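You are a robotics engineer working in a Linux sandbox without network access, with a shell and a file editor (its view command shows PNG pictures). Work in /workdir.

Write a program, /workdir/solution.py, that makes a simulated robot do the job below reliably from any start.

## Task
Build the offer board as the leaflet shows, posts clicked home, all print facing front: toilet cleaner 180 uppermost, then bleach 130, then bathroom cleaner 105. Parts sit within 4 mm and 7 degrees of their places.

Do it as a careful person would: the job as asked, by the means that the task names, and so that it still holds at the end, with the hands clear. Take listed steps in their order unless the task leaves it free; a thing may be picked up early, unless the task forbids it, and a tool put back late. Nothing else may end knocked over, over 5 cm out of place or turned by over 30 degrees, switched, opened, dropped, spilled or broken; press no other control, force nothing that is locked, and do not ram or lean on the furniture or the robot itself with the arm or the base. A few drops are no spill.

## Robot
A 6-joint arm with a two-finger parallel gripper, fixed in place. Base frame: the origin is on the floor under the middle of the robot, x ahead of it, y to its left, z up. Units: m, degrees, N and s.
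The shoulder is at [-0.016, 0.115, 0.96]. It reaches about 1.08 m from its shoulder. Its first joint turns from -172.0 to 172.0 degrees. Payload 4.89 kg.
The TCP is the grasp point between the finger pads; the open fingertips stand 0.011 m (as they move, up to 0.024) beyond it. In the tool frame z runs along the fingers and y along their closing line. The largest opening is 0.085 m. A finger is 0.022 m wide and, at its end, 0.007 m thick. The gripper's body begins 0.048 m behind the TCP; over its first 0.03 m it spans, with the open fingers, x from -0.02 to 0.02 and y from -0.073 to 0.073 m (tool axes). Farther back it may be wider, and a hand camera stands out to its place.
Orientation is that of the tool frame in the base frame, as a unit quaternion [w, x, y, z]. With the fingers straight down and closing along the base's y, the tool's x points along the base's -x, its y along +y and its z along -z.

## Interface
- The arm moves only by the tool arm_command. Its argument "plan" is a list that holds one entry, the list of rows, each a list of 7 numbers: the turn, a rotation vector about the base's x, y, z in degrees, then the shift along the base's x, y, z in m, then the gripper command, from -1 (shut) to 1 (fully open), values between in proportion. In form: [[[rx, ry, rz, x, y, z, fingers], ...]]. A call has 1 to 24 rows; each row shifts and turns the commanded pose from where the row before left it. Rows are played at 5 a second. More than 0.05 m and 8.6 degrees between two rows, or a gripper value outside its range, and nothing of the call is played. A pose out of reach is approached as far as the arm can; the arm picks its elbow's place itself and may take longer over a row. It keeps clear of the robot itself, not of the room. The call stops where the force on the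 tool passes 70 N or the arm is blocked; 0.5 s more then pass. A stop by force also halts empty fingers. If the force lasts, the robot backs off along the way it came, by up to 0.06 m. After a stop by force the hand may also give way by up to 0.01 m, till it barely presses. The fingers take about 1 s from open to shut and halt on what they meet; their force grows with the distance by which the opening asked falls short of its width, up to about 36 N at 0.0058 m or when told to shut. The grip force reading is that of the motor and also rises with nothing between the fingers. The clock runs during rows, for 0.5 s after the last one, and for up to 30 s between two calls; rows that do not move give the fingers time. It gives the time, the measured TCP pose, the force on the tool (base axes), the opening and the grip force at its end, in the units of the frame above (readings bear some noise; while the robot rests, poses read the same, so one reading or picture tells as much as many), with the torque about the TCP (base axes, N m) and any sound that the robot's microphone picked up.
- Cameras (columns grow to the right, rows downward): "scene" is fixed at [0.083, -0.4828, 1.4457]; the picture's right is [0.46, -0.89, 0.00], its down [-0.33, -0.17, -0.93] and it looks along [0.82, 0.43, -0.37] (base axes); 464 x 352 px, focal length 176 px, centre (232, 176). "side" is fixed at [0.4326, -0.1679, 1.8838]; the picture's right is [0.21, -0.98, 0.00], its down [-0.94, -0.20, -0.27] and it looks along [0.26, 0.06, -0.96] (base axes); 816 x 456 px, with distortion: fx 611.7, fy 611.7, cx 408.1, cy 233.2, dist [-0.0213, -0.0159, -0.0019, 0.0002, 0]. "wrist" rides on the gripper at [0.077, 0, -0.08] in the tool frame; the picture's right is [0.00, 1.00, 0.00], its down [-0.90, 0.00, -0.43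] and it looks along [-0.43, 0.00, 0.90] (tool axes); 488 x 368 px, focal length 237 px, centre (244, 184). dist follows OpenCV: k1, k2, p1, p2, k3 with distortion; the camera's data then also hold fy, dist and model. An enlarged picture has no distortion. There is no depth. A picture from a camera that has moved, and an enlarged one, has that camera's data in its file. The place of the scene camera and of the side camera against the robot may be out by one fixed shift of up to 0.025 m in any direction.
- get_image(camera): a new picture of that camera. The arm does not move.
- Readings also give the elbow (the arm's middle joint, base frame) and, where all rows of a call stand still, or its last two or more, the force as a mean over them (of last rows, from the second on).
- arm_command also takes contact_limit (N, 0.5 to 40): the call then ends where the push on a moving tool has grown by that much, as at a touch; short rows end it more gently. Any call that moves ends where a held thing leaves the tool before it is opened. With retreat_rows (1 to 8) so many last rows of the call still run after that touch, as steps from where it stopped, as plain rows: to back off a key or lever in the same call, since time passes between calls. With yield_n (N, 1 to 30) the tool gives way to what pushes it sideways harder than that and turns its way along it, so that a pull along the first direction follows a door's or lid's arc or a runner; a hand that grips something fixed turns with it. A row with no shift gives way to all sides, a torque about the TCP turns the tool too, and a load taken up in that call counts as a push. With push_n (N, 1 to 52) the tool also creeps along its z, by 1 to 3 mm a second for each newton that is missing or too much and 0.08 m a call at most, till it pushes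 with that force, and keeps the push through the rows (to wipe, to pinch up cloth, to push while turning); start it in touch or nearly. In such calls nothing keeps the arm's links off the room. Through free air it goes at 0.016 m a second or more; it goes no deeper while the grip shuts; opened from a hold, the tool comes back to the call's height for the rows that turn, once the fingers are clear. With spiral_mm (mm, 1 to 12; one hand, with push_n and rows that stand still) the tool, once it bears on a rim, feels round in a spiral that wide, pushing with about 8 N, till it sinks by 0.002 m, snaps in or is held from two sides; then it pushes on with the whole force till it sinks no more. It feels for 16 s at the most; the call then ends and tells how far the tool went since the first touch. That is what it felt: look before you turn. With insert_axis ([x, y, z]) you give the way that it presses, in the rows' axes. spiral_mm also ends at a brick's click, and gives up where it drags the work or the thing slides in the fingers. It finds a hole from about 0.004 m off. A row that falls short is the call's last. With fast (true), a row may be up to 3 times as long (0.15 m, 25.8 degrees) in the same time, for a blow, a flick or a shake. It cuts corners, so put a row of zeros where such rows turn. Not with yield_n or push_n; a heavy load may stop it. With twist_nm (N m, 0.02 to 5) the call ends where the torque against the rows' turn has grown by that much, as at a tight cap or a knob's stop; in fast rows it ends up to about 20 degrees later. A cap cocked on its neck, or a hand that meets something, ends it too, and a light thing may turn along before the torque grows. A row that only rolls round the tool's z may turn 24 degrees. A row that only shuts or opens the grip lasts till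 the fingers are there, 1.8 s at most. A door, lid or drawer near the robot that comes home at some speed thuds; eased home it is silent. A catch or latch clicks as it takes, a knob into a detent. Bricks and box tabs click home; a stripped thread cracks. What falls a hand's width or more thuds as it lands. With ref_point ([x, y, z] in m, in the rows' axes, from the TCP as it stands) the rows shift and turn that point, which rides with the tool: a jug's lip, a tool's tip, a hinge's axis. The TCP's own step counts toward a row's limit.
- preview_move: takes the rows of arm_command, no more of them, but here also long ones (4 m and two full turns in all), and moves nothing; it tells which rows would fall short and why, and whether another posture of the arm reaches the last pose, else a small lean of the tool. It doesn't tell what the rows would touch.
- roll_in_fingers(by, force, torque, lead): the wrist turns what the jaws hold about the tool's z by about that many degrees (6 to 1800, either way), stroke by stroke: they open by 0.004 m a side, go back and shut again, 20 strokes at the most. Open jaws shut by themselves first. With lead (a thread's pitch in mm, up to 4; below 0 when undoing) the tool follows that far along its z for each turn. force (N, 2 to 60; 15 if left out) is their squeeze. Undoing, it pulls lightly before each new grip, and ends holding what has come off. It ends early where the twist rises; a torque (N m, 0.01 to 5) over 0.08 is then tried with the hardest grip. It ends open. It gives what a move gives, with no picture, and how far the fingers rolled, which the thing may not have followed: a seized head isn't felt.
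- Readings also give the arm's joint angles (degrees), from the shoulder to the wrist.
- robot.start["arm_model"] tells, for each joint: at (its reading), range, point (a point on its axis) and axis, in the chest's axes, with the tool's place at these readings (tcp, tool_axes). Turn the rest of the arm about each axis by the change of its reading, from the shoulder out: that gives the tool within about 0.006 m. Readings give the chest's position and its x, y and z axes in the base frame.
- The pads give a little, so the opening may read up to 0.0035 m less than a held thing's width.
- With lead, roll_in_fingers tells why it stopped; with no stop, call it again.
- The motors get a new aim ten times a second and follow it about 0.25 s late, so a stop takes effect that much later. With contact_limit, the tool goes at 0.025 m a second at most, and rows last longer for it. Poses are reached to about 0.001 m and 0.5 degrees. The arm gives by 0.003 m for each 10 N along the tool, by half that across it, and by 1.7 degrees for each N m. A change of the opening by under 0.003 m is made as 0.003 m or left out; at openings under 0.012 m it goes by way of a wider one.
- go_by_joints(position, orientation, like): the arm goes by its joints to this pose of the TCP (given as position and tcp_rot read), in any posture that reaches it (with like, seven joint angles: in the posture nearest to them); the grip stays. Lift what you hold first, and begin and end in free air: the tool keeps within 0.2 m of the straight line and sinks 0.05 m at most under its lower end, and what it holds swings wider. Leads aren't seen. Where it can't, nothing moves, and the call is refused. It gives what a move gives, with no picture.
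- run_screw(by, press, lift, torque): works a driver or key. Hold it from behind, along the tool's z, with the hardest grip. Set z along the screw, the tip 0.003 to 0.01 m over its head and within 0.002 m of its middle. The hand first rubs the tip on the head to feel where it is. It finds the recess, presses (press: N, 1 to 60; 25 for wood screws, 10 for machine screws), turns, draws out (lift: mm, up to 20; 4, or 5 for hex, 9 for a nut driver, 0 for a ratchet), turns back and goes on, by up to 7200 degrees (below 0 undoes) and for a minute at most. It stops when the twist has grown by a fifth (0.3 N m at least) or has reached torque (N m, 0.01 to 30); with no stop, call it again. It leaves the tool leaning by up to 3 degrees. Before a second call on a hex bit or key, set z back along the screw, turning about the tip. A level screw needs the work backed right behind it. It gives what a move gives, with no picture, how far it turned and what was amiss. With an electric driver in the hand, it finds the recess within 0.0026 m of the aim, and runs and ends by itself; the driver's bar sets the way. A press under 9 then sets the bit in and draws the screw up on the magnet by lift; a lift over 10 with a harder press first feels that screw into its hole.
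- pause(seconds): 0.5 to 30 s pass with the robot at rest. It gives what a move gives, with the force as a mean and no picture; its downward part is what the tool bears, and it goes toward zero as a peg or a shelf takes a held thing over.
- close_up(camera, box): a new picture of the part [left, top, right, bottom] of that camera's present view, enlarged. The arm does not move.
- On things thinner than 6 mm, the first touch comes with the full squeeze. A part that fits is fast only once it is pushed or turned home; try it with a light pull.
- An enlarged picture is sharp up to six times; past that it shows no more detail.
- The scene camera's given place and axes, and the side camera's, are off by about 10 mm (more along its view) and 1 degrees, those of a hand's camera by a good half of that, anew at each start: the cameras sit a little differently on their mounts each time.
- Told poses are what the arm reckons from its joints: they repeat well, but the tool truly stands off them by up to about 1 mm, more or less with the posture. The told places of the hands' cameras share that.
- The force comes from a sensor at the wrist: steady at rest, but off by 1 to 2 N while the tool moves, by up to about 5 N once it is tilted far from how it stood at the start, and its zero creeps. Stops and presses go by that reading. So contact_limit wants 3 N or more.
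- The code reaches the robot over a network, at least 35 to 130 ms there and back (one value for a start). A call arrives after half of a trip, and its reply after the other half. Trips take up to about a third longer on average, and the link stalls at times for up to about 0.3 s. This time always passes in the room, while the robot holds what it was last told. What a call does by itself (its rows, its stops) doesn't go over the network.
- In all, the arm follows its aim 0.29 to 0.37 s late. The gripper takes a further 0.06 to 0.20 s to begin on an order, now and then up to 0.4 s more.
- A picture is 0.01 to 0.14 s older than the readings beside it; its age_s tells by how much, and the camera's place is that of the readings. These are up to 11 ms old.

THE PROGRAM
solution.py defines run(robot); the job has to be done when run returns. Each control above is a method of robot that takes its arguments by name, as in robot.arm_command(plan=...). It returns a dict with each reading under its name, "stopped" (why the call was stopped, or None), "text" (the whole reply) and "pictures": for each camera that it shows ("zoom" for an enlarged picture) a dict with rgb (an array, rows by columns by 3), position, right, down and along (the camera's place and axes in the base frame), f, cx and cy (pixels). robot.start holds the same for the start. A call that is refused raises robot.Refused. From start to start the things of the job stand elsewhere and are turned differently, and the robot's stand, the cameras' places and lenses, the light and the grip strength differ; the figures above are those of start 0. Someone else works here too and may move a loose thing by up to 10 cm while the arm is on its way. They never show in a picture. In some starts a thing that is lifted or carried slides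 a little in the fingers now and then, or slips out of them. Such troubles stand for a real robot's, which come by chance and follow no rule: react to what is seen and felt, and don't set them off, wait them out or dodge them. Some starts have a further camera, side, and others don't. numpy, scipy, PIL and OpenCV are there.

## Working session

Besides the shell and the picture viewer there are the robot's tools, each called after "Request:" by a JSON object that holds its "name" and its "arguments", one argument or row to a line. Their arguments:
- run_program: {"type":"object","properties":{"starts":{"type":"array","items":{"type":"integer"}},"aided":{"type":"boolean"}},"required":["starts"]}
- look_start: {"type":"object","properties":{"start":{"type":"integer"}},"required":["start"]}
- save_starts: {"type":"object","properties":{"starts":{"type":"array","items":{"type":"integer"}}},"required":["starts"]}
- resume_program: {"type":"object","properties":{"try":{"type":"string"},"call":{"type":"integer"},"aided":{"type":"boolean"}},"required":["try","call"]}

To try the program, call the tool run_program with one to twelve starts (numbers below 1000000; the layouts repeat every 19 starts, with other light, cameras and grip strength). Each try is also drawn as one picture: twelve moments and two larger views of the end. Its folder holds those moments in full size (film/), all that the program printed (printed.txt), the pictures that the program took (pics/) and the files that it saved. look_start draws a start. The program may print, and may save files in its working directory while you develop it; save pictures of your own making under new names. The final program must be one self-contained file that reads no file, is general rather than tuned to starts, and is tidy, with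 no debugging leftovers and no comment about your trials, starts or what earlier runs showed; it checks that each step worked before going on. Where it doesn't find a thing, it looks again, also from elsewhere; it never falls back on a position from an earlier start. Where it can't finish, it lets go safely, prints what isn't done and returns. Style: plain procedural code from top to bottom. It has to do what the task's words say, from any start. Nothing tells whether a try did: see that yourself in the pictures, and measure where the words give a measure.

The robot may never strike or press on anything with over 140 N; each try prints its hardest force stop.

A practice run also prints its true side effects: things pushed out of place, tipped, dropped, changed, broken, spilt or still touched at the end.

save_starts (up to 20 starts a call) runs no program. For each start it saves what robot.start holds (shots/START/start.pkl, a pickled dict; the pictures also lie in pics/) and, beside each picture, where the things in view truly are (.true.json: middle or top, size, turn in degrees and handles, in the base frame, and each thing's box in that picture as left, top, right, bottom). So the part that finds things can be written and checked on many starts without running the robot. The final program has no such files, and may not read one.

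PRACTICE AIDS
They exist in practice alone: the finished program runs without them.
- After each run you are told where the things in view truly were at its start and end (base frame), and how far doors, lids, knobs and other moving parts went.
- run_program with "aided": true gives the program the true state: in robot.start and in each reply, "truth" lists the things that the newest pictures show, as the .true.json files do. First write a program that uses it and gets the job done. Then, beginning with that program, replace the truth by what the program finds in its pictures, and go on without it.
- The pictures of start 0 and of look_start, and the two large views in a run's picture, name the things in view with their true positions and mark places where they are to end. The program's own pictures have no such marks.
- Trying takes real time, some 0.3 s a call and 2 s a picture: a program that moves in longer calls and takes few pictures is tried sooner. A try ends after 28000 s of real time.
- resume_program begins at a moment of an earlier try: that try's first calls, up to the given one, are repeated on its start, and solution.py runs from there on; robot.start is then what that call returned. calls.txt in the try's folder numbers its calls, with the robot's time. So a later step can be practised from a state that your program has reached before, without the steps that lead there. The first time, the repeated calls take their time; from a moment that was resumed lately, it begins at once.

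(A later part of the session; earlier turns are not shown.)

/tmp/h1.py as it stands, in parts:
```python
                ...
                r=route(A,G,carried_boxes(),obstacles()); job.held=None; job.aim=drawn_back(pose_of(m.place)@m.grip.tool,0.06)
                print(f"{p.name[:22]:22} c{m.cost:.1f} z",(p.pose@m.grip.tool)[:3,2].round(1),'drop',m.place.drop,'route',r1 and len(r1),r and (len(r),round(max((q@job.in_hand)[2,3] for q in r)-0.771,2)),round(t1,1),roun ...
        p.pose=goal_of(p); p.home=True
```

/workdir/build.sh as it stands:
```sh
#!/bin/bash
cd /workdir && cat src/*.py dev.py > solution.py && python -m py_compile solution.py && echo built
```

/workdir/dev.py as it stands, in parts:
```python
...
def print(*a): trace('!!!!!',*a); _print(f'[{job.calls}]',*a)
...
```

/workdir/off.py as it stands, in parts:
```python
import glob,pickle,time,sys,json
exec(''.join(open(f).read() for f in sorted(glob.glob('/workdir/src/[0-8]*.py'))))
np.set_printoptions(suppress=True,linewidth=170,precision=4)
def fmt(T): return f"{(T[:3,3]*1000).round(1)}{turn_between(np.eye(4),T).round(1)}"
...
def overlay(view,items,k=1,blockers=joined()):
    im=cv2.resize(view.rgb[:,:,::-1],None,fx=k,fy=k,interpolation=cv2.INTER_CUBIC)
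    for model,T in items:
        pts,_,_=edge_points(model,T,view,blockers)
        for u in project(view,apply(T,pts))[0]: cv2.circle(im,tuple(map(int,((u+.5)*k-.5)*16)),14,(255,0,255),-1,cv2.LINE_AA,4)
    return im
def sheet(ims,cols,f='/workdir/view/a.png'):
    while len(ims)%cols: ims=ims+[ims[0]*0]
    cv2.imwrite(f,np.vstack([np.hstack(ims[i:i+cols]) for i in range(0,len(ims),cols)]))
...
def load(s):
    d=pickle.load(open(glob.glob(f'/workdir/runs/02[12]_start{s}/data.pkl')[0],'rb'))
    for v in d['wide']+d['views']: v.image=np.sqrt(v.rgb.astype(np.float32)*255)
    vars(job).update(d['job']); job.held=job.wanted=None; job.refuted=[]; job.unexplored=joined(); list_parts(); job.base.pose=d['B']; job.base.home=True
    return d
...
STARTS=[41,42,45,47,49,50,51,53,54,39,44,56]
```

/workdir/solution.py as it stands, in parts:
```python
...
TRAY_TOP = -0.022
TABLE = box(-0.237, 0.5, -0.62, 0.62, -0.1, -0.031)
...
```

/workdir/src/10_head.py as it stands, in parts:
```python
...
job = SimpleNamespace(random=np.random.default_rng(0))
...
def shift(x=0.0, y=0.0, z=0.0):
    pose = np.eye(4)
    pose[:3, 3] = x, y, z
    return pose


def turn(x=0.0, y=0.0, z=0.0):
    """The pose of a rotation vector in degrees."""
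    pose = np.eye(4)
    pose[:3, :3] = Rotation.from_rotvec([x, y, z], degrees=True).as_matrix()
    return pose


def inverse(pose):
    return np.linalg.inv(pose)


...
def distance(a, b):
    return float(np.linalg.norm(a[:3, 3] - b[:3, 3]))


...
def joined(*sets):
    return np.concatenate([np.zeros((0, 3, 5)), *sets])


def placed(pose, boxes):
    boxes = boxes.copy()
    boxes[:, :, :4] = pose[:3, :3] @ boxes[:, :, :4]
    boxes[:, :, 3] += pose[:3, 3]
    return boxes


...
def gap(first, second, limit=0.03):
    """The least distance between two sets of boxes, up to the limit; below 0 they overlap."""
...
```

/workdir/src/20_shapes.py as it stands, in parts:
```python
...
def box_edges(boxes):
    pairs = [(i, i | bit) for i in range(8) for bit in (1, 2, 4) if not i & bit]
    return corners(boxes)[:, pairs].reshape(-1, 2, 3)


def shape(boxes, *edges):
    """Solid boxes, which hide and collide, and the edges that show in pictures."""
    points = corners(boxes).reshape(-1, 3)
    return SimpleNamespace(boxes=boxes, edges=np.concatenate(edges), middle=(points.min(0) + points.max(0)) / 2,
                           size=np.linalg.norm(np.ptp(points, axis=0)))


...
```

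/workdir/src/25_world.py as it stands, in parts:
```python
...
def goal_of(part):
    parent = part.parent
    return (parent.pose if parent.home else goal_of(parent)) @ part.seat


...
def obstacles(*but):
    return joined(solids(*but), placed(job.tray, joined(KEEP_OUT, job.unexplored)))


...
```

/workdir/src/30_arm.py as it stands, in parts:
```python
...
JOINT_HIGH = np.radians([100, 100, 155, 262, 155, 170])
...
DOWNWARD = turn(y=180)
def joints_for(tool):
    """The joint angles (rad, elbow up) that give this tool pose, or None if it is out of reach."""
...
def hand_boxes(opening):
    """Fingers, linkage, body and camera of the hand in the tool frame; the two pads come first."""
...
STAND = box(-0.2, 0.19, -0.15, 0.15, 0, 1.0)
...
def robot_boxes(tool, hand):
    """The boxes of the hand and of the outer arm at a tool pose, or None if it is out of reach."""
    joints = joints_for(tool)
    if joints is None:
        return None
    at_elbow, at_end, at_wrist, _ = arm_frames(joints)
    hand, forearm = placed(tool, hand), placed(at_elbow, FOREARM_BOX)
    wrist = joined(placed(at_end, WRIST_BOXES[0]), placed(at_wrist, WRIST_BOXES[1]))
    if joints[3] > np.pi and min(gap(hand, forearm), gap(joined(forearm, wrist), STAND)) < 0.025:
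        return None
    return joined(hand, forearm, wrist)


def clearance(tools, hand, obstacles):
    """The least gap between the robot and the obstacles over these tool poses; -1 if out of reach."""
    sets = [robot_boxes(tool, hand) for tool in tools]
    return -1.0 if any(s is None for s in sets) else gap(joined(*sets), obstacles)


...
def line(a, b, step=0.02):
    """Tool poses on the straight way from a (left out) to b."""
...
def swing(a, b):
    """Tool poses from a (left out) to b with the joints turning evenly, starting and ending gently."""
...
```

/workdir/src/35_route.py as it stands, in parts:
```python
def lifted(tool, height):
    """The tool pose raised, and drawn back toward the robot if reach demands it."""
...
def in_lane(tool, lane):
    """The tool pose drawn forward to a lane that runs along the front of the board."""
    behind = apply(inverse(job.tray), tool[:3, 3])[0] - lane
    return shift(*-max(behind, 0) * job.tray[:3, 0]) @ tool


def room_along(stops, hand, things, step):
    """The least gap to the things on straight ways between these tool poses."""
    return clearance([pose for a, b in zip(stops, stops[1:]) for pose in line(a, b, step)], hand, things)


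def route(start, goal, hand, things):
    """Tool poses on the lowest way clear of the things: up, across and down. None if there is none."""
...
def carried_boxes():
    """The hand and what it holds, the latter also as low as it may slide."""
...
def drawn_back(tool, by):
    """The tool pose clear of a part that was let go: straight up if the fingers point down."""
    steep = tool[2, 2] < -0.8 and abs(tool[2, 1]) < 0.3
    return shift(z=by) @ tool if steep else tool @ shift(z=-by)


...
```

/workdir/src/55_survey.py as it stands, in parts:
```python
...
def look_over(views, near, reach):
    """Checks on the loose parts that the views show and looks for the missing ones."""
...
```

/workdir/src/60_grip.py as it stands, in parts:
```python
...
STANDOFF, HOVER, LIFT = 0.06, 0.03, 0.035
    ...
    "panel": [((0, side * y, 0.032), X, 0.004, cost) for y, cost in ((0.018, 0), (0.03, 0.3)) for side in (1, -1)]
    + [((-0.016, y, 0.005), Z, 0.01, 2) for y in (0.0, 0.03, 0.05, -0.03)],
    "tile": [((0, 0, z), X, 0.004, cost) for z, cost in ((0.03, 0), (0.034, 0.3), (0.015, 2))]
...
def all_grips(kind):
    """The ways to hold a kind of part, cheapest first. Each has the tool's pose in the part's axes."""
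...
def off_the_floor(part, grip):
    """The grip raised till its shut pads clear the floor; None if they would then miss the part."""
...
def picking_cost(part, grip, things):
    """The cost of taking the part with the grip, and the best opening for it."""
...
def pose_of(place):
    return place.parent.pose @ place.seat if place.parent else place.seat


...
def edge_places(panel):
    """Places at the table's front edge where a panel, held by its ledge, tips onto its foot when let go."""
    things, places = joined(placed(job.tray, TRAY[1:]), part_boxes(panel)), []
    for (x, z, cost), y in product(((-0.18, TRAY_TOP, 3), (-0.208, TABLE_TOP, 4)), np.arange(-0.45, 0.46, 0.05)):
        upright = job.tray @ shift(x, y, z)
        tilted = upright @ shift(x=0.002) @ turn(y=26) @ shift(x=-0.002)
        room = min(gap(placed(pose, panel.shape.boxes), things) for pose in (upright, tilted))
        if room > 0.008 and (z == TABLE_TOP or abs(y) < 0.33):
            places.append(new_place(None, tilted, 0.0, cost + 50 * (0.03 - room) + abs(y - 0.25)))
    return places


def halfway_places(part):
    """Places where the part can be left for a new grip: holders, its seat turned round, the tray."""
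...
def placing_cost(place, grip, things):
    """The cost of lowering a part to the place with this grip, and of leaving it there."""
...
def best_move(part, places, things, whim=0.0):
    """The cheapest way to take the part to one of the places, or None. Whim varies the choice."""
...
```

View /workdir/view/a.png

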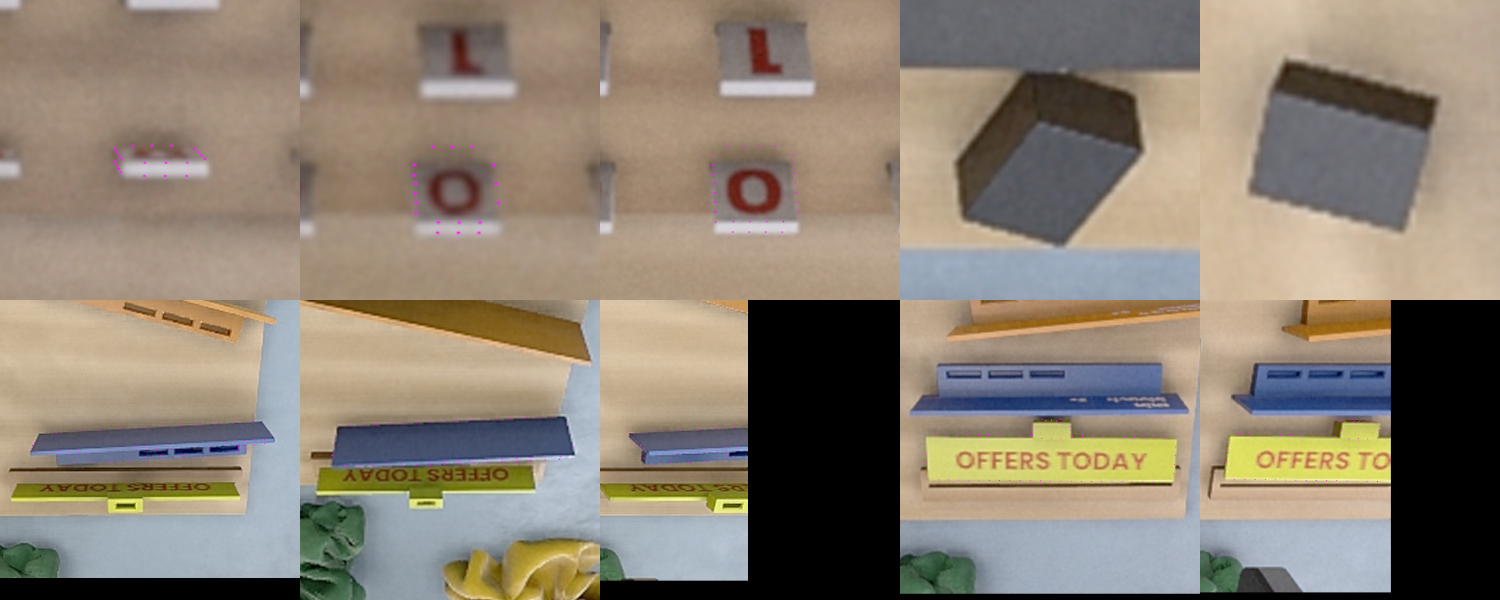

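```bash
cd /workdir && cat > /tmp/h2.py <<'E'
exec(open('/workdir/off.py').read())
d=load(49); look_over(d['wide'],job.tray[:3,3],1)
job.tool=job.aim=shift(0.5,0,1.1)@DOWNWARD; job.opening=job.asked_opening=0.085
for p in job.parts:
    if p.colour=='teal': break
    if p.parent: p.pose=goal_of(p); p.home=True
print(fmt(inverse(job.tray)@p.pose))
things=obstacles(p); job.wanted=p
pls=edge_places(p); print([fmt(inverse(job.tray)@pose_of(pl))[:22] for pl in pls])
JOINT_HIGH[3]=5.5
for g in all_grips('panel'):
    if g.width==0.01 and g.cost<3.3 and g.point[1]==0.0:
        g2=off_the_floor(p,g)
        js=[joints_for(pose_of(pl)@g.tool) for pl in pls]
        print(round(g.cost,2),g.tool[:3,2].round(1),g.tool[:3,0].round(1),g2 and round(picking_cost(p,g2,things)[0],1),[(round(placing_cost(pl,g,things),1),None if j is None else int(np.degrees(j[3]))) for pl,j in zip(pls,js)][::2])
ims=[]
for s in STARTS[:12]:
    d=load(s); v=d['wide'][1]; ims.append(overlay(v,[(shape(TABLE,box_edges(TABLE)),job.tray)]))
sheet([cv2.resize(i,None,fx=400/i.shape[1],fy=400/i.shape[1],interpolation=cv2.INTER_AREA)[:300] for i in ims],4)
E
python /tmp/h2.py
```

```text
[-211.   231.9  -29. ][-127.2    0.1  127.2]
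['[-179.8  150.   -21.1]', '[-179.8  200.   -21.1]', '[-179.8  250.   -21.1]', '[-179.8  300.   -21.1]', '[-207.8 -450.   -30.1]', '[-207.8 -400.   -30.1]', '[-207.8 -350.   -30.1]', '[-207.8 -300.   -30.1]', '[-207.8 -250.   -30.1]', '[-207.8 -200.   -30.1]', '[-207.8 -150.   -30.1]', '[-207.8 -100.   -30.1]', '[-207.8  -50.   -30.1]', '[-207.8   -0.   -30.1]', '[-207.8   50.   -30.1]', '[-207.8  100.   -30.1]', '[-207.8  150.   -30.1]', '[-207.8  200.   -30.1]', '[-207.8  250.   -30.1]', '[-207.8  300.   -30.1]', '[-207.8  350.   -30.1]', '[-207.8  400.   -30.1]', '[-207.8  450.   -30.1]']
2.0 [1. 0. 0.] [0. 1. 0.] 0 [(np.float64(inf), 286), (np.float64(inf), 264), (np.float64(inf), 177), (np.float64(inf), 193), (np.float64(inf), 216), (np.float64(inf), None), (np.float64(inf), None), (np.float64(inf), None), (np.float64(inf), 294), (np.float64(inf), 268), (np.float64(inf), 245), (np.float64(inf), 225)]
2.0 [1. 0. 0.] [ 0. -1.  0.] 0 [(np.float64(inf), 286), (np.float64(inf), 264), (np.float64(inf), None), (np.float64(inf), None), (np.float64(inf), None), (np.float64(inf), None), (np.float64(inf), None), (np.float64(inf), None), (np.float64(inf), 294), (np.float64(inf), 268), (np.float64(inf), 245), (np.float64(inf), 225)]
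2.08 [ 1.  -0.1  0. ] [0.1 1.  0. ] 0 [(np.float64(inf), 281), (np.float64(inf), 258), (np.float64(inf), 193), (np.float64(inf), 211), (np.float64(inf), 236), (np.float64(inf), None), (np.float64(inf), None), (np.float64(inf), None), (np.float64(inf), 287), (np.float64(inf), 261), (np.float64(inf), 238), (np.float64(inf), 217)]
2.08 [1.  0.1 0. ] [-0.1  1.   0. ] 0 [(np.float64(inf), 290), (np.float64(inf), 270), (np.float64(inf), 160), (np.float64(inf), 175), (np.float64(inf), 195), (np.float64(inf), None), (np.float64(inf), None), (np.float64(inf), None), (np.float64(inf), None), (np.float64(inf), 274), (np.float64(inf), 252), (np.float64(inf), 233)]
2.08 [1.  0.1 0. ] [ 0.1 -1.   0. ] 0 [(np.float64(inf), 290), (np.float64(inf), 270), (np.float64(inf), None), (np.float64(inf), None), (np.float64(inf), None), (np.float64(inf), None), (np.float64(inf), None), (np.float64(inf), None), (np.float64(inf), None), (np.float64(inf), 274), (np.float64(inf), 252), (np.float64(inf), 233)]
2.08 [ 1.  -0.1  0. ] [-0.1 -1.   0. ] 0 [(np.float64(inf), 281), (np.float64(inf), 258), (np.float64(inf), 193), (np.float64(inf), 211), (np.float64(inf), 236), (np.float64(inf), None), (np.float64(inf), None), (np.float64(inf), None), (np.float64(inf), 287), (np.float64(inf), 261), (np.float64(inf), 238), (np.float64(inf), 217)]
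2.17 [ 1.  -0.2  0. ] [0.2 1.  0. ] 0.2 [(np.float64(inf), 275), (np.float64(inf), 251), (np.float64(inf), 209), (np.float64(inf), 227), (np.float64(inf), 253), (np.float64(inf), None), (np.float64(inf), None), (np.float64(inf), None), (np.float64(inf), 280), (np.float64(inf), 253), (np.float64(inf), 229), (np.float64(inf), 207)]
2.17 [1.  0.2 0. ] [-0.2  1.   0. ] 0.2 [(np.float64(inf), 293), (np.float64(inf), 274), (np.float64(inf), 144), (np.float64(inf), 158), (np.float64(inf), 176), (np.float64(inf), None), (np.float64(inf), None), (np.float64(inf), None), (np.float64(inf), None), (np.float64(inf), 280), (np.float64(inf), 258), (np.float64(inf), 239)]
2.17 [1.  0.2 0. ] [ 0.2 -1.   0. ] 0.2 [(np.float64(inf), 293), (np.float64(inf), 274), (np.float64(inf), 144), (np.float64(inf), 158), (np.float64(inf), 176), (np.float64(inf), None), (np.float64(inf), None), (np.float64(inf), None), (np.float64(inf), None), (np.float64(inf), 280), (np.float64(inf), 258), (np.float64(inf), 239)]
2.17 [ 1.  -0.2  0. ] [-0.2 -1.   0. ] 0.2 [(np.float64(inf), 275), (np.float64(inf), 251), (np.float64(inf), 209), (np.float64(inf), 227), (np.float64(inf), 253), (np.float64(inf), None), (np.float64(inf), None), (np.float64(inf), None), (np.float64(inf), 280), (np.float64(inf), 253), (np.float64(inf), 229), (np.float64(inf), 207)]
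2.25 [ 1.  -0.3  0. ] [0.3 1.  0. ] 0.5 [(np.float64(inf), 268), (np.float64(inf), 244), (np.float64(inf), 222), (np.float64(inf), 241), (np.float64(inf), 267), (np.float64(inf), None), (np.float64(inf), None), (np.float64(inf), None), (np.float64(inf), 273), (np.float64(inf), 245), (np.float64(inf), 220), (np.float64(inf), 196)]
2.25 [1.  0.3 0. ] [-0.3  1.   0. ] 0.5 [(np.float64(inf), 295), (np.float64(inf), 279), (np.float64(inf), 130), (np.float64(inf), 143), (np.float64(inf), 158), (np.float64(inf), None), (np.float64(inf), None), (np.float64(inf), None), (np.float64(inf), None), (np.float64(inf), 285), (np.float64(inf), 263), (np.float64(inf), 245)]
2.25 [1.  0.3 0. ] [ 0.3 -1.   0. ] 0.5 [(np.float64(inf), 295), (np.float64(inf), 279), (np.float64(inf), 130), (np.float64(inf), 143), (np.float64(inf), 158), (np.float64(inf), None), (np.float64(inf), None), (np.float64(inf), None), (np.float64(inf), None), (np.float64(inf), 285), (np.float64(inf), 263), (np.float64(inf), 245)]
2.25 [ 1.  -0.3  0. ] [-0.3 -1.   0. ] 0.5 [(np.float64(inf), 268), (np.float64(inf), 244), (np.float64(inf), 222), (np.float64(inf), 241), (np.float64(inf), 267), (np.float64(inf), None), (np.float64(inf), None), (np.float64(inf), None), (np.float64(inf), 273), (np.float64(inf), 245), (np.float64(inf), 220), (np.float64(inf), 196)]
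2.33 [ 0.9 -0.3  0. ] [0.3 0.9 0. ] 1.3 [(np.float64(inf), 261), (np.float64(inf), 235), (np.float64(inf), 233), (np.float64(inf), 253), (np.float64(inf), 277), (np.float64(inf), None), (np.float64(inf), None), (np.float64(inf), 293), (np.float64(inf), 265), (np.float64(inf), 236), (np.float64(inf), 208), (np.float64(inf), 183)]
2.33 [0.9 0.3 0. ] [-0.3  0.9  0. ] 1.4 [(np.float64(inf), 293), (np.float64(inf), 282), (np.float64(inf), 117), (np.float64(inf), 129), (np.float64(inf), 143), (np.float64(inf), None), (np.float64(inf), None), (np.float64(inf), None), (np.float64(inf), None), (np.float64(inf), 289), (np.float64(inf), 268), (np.float64(inf), 250)]
2.33 [0.9 0.3 0. ] [ 0.3 -0.9  0. ] 1.4 [(np.float64(inf), 293), (np.float64(inf), 282), (np.float64(inf), 117), (np.float64(inf), 129), (np.float64(inf), 143), (np.float64(inf), None), (np.float64(inf), None), (np.float64(inf), None), (np.float64(inf), None), (np.float64(inf), 289), (np.float64(inf), 268), (np.float64(inf), 250)]
2.33 [ 0.9 -0.3  0. ] [-0.3 -0.9  0. ] 1.3 [(np.float64(inf), 261), (np.float64(inf), 235), (np.float64(inf), 233), (np.float64(inf), 253), (np.float64(inf), 277), (np.float64(inf), None), (np.float64(inf), None), (np.float64(inf), 293), (np.float64(inf), 265), (np.float64(inf), 236), (np.float64(inf), 208), (np.float64(inf), 183)]
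2.42 [ 0.9 -0.4  0. ] [0.4 0.9 0. ] 1.5 [(np.float64(inf), 254), (np.float64(inf), 226), (np.float64(inf), 243), (np.float64(inf), 262), (np.float64(inf), 285), (np.float64(inf), None), (np.float64(inf), None), (np.float64(inf), 286), (np.float64(inf), 257), (np.float64(inf), 225), (np.float64(inf), None), (np.float64(inf), None)]
2.42 [0.9 0.4 0. ] [-0.4  0.9  0. ] 1.5 [(np.float64(inf), 289), (np.float64(inf), 283), (np.float64(inf), 106), (np.float64(inf), 118), (np.float64(inf), 131), (np.float64(inf), 148), (np.float64(inf), None), (np.float64(inf), None), (np.float64(inf), None), (np.float64(inf), 291), (np.float64(inf), 272), (np.float64(inf), 255)]
2.42 [0.9 0.4 0. ] [ 0.4 -0.9  0. ] 1.5 [(np.float64(inf), 289), (np.float64(inf), 283), (np.float64(inf), 106), (np.float64(inf), 118), (np.float64(inf), 131), (np.float64(inf), 148), (np.float64(inf), None), (np.float64(inf), None), (np.float64(inf), None), (np.float64(inf), 291), (np.float64(inf), 272), (np.float64(inf), 255)]
2.42 [ 0.9 -0.4  0. ] [-0.4 -0.9  0. ] 1.5 [(np.float64(inf), 254), (np.float64(inf), 226), (np.float64(inf), 243), (np.float64(inf), 262), (np.float64(inf), 285), (np.float64(inf), None), (np.float64(inf), None), (np.float64(inf), 286), (np.float64(inf), 257), (np.float64(inf), 225), (np.float64(inf), None), (np.float64(inf), None)]
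2.5 [ 0.9 -0.5  0. ] [0.5 0.9 0. ] 1.6 [(np.float64(inf), 246), (np.float64(inf), 214), (np.float64(inf), 251), (np.float64(inf), 269), (np.float64(inf), 290), (np.float64(inf), None), (np.float64(inf), None), (np.float64(inf), 278), (np.float64(inf), 247), (np.float64(inf), None), (np.float64(inf), None), (np.float64(inf), None)]
2.5 [0.9 0.5 0. ] [-0.5  0.9  0. ] 1.6 [(np.float64(inf), 282), (np.float64(inf), 283), (np.float64(inf), 97), (np.float64(inf), 108), (np.float64(inf), 120), (np.float64(inf), 136), (np.float64(inf), None), (np.float64(inf), None), (np.float64(inf), None), (np.float64(inf), 291), (np.float64(inf), 276), (np.float64(inf), 259)]
2.5 [0.9 0.5 0. ] [ 0.5 -0.9  0. ] 1.6 [(np.float64(inf), 282), (np.float64(inf), 283), (np.float64(inf), 97), (np.float64(inf), 108), (np.float64(inf), 120), (np.float64(inf), 136), (np.float64(inf), None), (np.float64(inf), None), (np.float64(inf), None), (np.float64(inf), 291), (np.float64(inf), 276), (np.float64(inf), 259)]
2.5 [ 0.9 -0.5  0. ] [-0.5 -0.9  0. ] 1.6 [(np.float64(inf), 246), (np.float64(inf), 214), (np.float64(inf), 251), (np.float64(inf), 269), (np.float64(inf), 290), (np.float64(inf), None), (np.float64(inf), None), (np.float64(inf), 278), (np.float64(inf), 247), (np.float64(inf), None), (np.float64(inf), None), (np.float64(inf), None)]
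```

View /workdir/view/a.png

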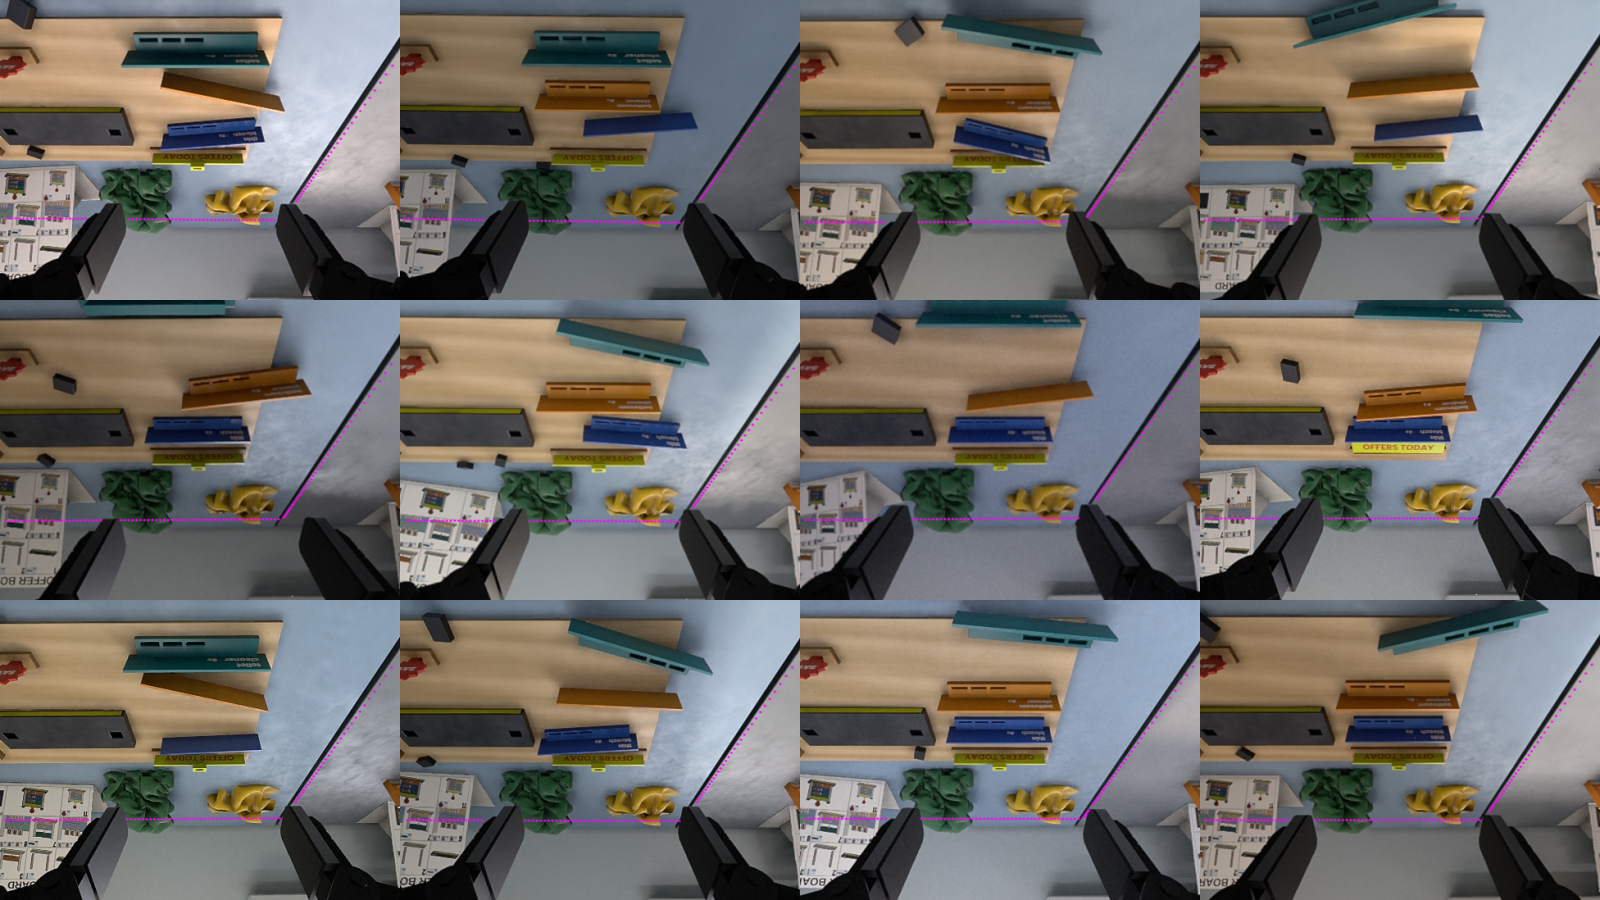

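```bash
cd /workdir && python - <<'E'
s=open('/tmp/h2.py').read()
s=s[:s.index('JOINT_HIGH[3]')]+'''
g=[g for g in all_grips('panel') if g.width==0.01 and g.point[1]==0 and g.cost<2.01][0]
print(fmt(g.tool))
for pl in (pls[3],pls[-2]):
  T=pose_of(pl)@g.tool; print(fmt(inverse(job.tray)@T))
  for k,b in enumerate(hand_boxes(0.015)): print(k,round(gap(placed(T,b[None]),things)*1000,1),end='; ')
  print(clearance([T],hand_boxes(0.015)[6:],things), joints_for(T), [clearance([w],hand_boxes(0.015)[6:],things) for w in (shift(z=0.03)@T,drawn_back(T,0.06))])
'''
exec(s)
E
```

```text
[-211.   231.9  -29. ][-127.2    0.1  127.2]
['[-179.8  150.   -21.1]', '[-179.8  200.   -21.1]', '[-179.8  250.   -21.1]', '[-179.8  300.   -21.1]', '[-207.8 -450.   -30.1]', '[-207.8 -400.   -30.1]', '[-207.8 -350.   -30.1]', '[-207.8 -300.   -30.1]', '[-207.8 -250.   -30.1]', '[-207.8 -200.   -30.1]', '[-207.8 -150.   -30.1]', '[-207.8 -100.   -30.1]', '[-207.8  -50.   -30.1]', '[-207.8   -0.   -30.1]', '[-207.8   50.   -30.1]', '[-207.8  100.   -30.1]', '[-207.8  150.   -30.1]', '[-207.8  200.   -30.1]', '[-207.8  250.   -30.1]', '[-207.8  300.   -30.1]', '[-207.8  350.   -30.1]', '[-207.8  400.   -30.1]', '[-207.8  450.   -30.1]']
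[-33.   0.   5.][69.3 69.3 69.3]
[-207.3  300.    -2.2][88. 88. 55.]
0 -3.7; 1 16.1; 2 -1.7; 3 19.1; 4 12.1; 5 30.0; 6 1.9; 7 30.0; 8 17.9; 9 30.0; 10 30.0; 11 30.0; 12 30.0; 13 30.0; 14 30.0; 15 30.0; 16 30.0; -1.0 [0.6373 1.0606 2.3458 4.4317 2.1351 1.8847] [-1.0, -1.0]
[-235.3  400.   -11.2][88. 88. 55.]
0 -3.7; 1 12.5; 2 -6.2; 3 19.1; 4 19.2; 5 30.0; 6 23.2; 7 30.0; 8 30.0; 9 30.0; 10 30.0; 11 30.0; 12 30.0; 13 30.0; 14 30.0; 15 30.0; 16 30.0; -1.0 [0.891  1.032  2.1667 4.1097 2.3448 2.0678] [-1.0, -1.0]
```

```bash
cd /workdir && cat > ed.py <<'E'
def sub(f,a,b,n=1):
    f=f if '/' in f or f.endswith('.py') else [x for x in __import__('glob').glob('/workdir/src/'+f+'*')][0]
    s=open(f).read(); assert a in s,(f,a); open(f,'w').write(s.replace(a,b,n))
def between(f,a,b,new):
    f=[x for x in __import__('glob').glob('/workdir/src/'+f+'*')][0]
    s=open(f).read(); i=s.index(a); j=s.index(b,i) if b else len(s); open(f,'w').write(s[:i]+new+s[j:])
E
python - <<'E'
exec(open('/workdir/ed.py').read())
sub('60','[((-0.016, y, 0.005), Z, 0.01, 2) for y in (0.0, 0.03, 0.05, -0.03)]','[((-0.0265, y, 0.005), Z, 0.01, 2 + 10 * y) for y in (0.025, 0.05, 0.0)]')
sub('60','((-0.18, TRAY_TOP, 3), (-0.208, TABLE_TOP, 4))','((-0.181, TRAY_TOP, 3), (-0.218, TABLE_TOP, 6))')
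sub('60','turn(y=26)','turn(y=27)')
sub('30','min(gap(hand, forearm), gap(joined(forearm, wrist), STAND)) < 0.025','min(gap(hand, forearm), gap(joined(forearm, wrist), STAND)) < 0.008')
E
cat > /tmp/h2.py <<'E'
exec(open('/workdir/off.py').read())
d=load(49); look_over(d['wide'],job.tray[:3,3],1)
job.tool=job.aim=shift(0.5,0,1.1)@DOWNWARD; job.opening=job.asked_opening=0.085
for p in job.parts:
    if p.colour=='teal': break
    if p.parent: p.pose=goal_of(p); p.home=True
things=obstacles(p); job.wanted=p
pls=edge_places(p)
g=[g for g in all_grips('panel') if g.width==0.01 and g.point[1]==0.025][0]
for pl in (pls[3],pls[-2]):
  T=pose_of(pl)@g.tool; print(fmt(inverse(job.tray)@T))
  for k,b in enumerate(hand_boxes(0.015)[:10]): print(k,round(gap(placed(T,b[None]),things)*1000,1),end='; ')
  print([clearance([w],hand_boxes(0.015)[6:],things) for w in (T,shift(z=0.03)@T,drawn_back(T,0.06))])
t=time.time();m=best_move(p,halfway_places(p),things); print(time.time()-t)
print(m.cost,fmt(m.grip.tool),fmt(inverse(job.tray)@pose_of(m.place)),np.degrees(joints_for(pose_of(m.place)@m.grip.tool)))
job.held=p; job.in_hand=inverse(m.grip.tool); job.tool=A=shift(z=0.05)@p.pose@m.grip.tool; job.opening=m.grip.width; job.asked_opening=0
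r=route(A,shift(z=HOVER)@pose_of(m.place)@m.grip.tool,carried_boxes(),obstacles()); print(r and len(r))
E
python /tmp/h2.py
```

```text
[-217.3  325.     3.1][88.7 88.7 54.3]
0 2.8; 1 20.9; 2 8.0; 3 24.1; 4 17.7; 5 30.0; 6 13.9; 7 30.0; 8 29.9; 9 30.0; [0.013931665828791406, 0.03, -1.0]
[-254.3  425.    -5.9][88.7 88.7 54.3]
0 2.8; 1 20.9; 2 9.8; 3 24.1; 4 30.0; 5 30.0; 6 30.0; 7 30.0; 8 30.0; 9 30.0; [0.03, 0.03, 0.03]
0.8562216758728027
5.762547990773648 [-43.4  26.5   5. ][71.6 65.6 65.6] [-180.8  300.   -21.1][-0. 27.  0.] [ 43.4322  56.8769 131.2939 240.446  132.3409 114.9784]
48
```

```bash
cd /workdir && python - <<'E'
exec(open('/workdir/ed.py').read())
between('35','def route','def carried_boxes','''def route(start, goal, hand, things):
    """Tool poses on the lowest way clear of the things: up, across and down. None if there is none."""
    tight = [np.clip(clearance([end], hand, things) - 0.001, 0.002, 0.012) for end in (start, goal)]
    for (roomy, least), level in product(((0.029, 0.018), (0.012, 0.01)), np.arange(0.0, 0.42, 0.02)):
        top = min(start[2, 3], goal[2, 3]) + level
        first, last = [lifted(end, max(top - end[2, 3], 0)) for end in (start, goal)]
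        if (clearance([first, last], hand, things) < least
                or room_along([start, first], hand, things, 0.005) < tight[0]
                or room_along([last, goal], hand, things, 0.005) < tight[1]):
            continue
        for lane in (1.0, -0.11, -0.15) if job.held else (1.0,):
            stops = [first, in_lane(first, lane), in_lane(last, lane), last]
            legs = [[b] if np.allclose(a, b) else swing(a, b) for a, b in zip(stops, stops[1:])]
            if None in legs:
                continue
            across = sum(legs, [])
            midway = [pose for pose in across if min(distance(pose, first), distance(pose, last)) > 0.06]
            if clearance(midway, hand, things) >= roomy and room_along(across, hand, things, 0.015) >= least - 0.002:
                return line(start, first, 0.025) + across + line(last, goal, 0.025)
    return None


''')
E
sed -i "s/'drop',m.place.drop,//" /tmp/h1.py; python /tmp/h1.py 54; ./build.sh
cat > lg.sh <<'E'
#!/bin/bash
# brief log: lg.sh RUNDIR [extra regex]
grep -E "!!!!!|=====|SLID|heard|STOPPED|LOST|arm_command${2:+|$2}" /workdir/runs/$1/log.txt | cut -c1-200
E
chmod +x lg.sh
```

```text
54 look 20 []
left post              c0.0 z [-0.  0. -1.] route 20 (17, np.float64(0.05)) 0.2 0.3
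right post             c0.0 z [ 0. -0. -1.] route 20 (13, np.float64(0.06)) 0.0 0.1
bathroom cleaner panel c0.2 z [ 0. -0. -1.] route 27 (44, np.float64(0.25)) 0.2 0.4
figure 1 for the bathr c1.2 z [-0.  -0.2 -1. ] route 52 (18, np.float64(0.09)) 0.4 0.5
figure 0 for the bathr c1.5 z [ 0.  -0.2 -1. ] route 54 (18, np.float64(0.11)) 0.2 0.4
figure 5 for the bathr c1.8 z [-0.  -0.4 -0.9] route 29 (32, np.float64(0.25)) 0.3 0.4
bleach panel           c0.2 z [ 0. -0. -1.] route 56 (51, np.float64(0.25)) 0.1 0.2
figure 1 for the bleac c1.1 z [ 0.  -0.2 -1. ] route 54 (23, np.float64(0.15)) 0.2 0.4
figure 3 for the bleac c1.4 z [ 0.  -0.2 -1. ] route 54 (25, np.float64(0.15)) 0.2 0.5
figure 0 for the bleac c2.1 z [ 0.  -0.4 -0.9] route 23 (25, np.float64(0.25)) 0.4 0.5
toilet cleaner panel   c0.2 z [-0. -0. -1.] route 28 (24, np.float64(0.25)) 0.0 0.1
figure 1 for the toile c1.0 z [ 0.  0. -1.] route 26 (29, np.float64(0.19)) 0.2 0.3
figure 8 for the toile c1.0 z [-0.  0. -1.] route 26 (25, np.float64(0.19)) 0.2 0.3
figure 0 for the toile c1.0 z [ 0.  -0.1 -1. ] route 23 (25, np.float64(0.25)) 0.2 0.3
header                 c0.3 z [-0. -0. -1.] route 25 (30, np.float64(0.24)) 0.2 0.3
cap of the left post   c0.2 z [ 0. -0. -1.] route 37 (38, np.float64(0.25)) 0.4 0.6
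cap of the right post  c2.5 z [ 0.4  0.1 -0.9] route 24 (48, np.float64(0.23)) 0.3 0.6
star                   c0.0 z [ 0. -0. -1.] route 43 (16, np.float64(0.24)) 0.1 0.4
built
```

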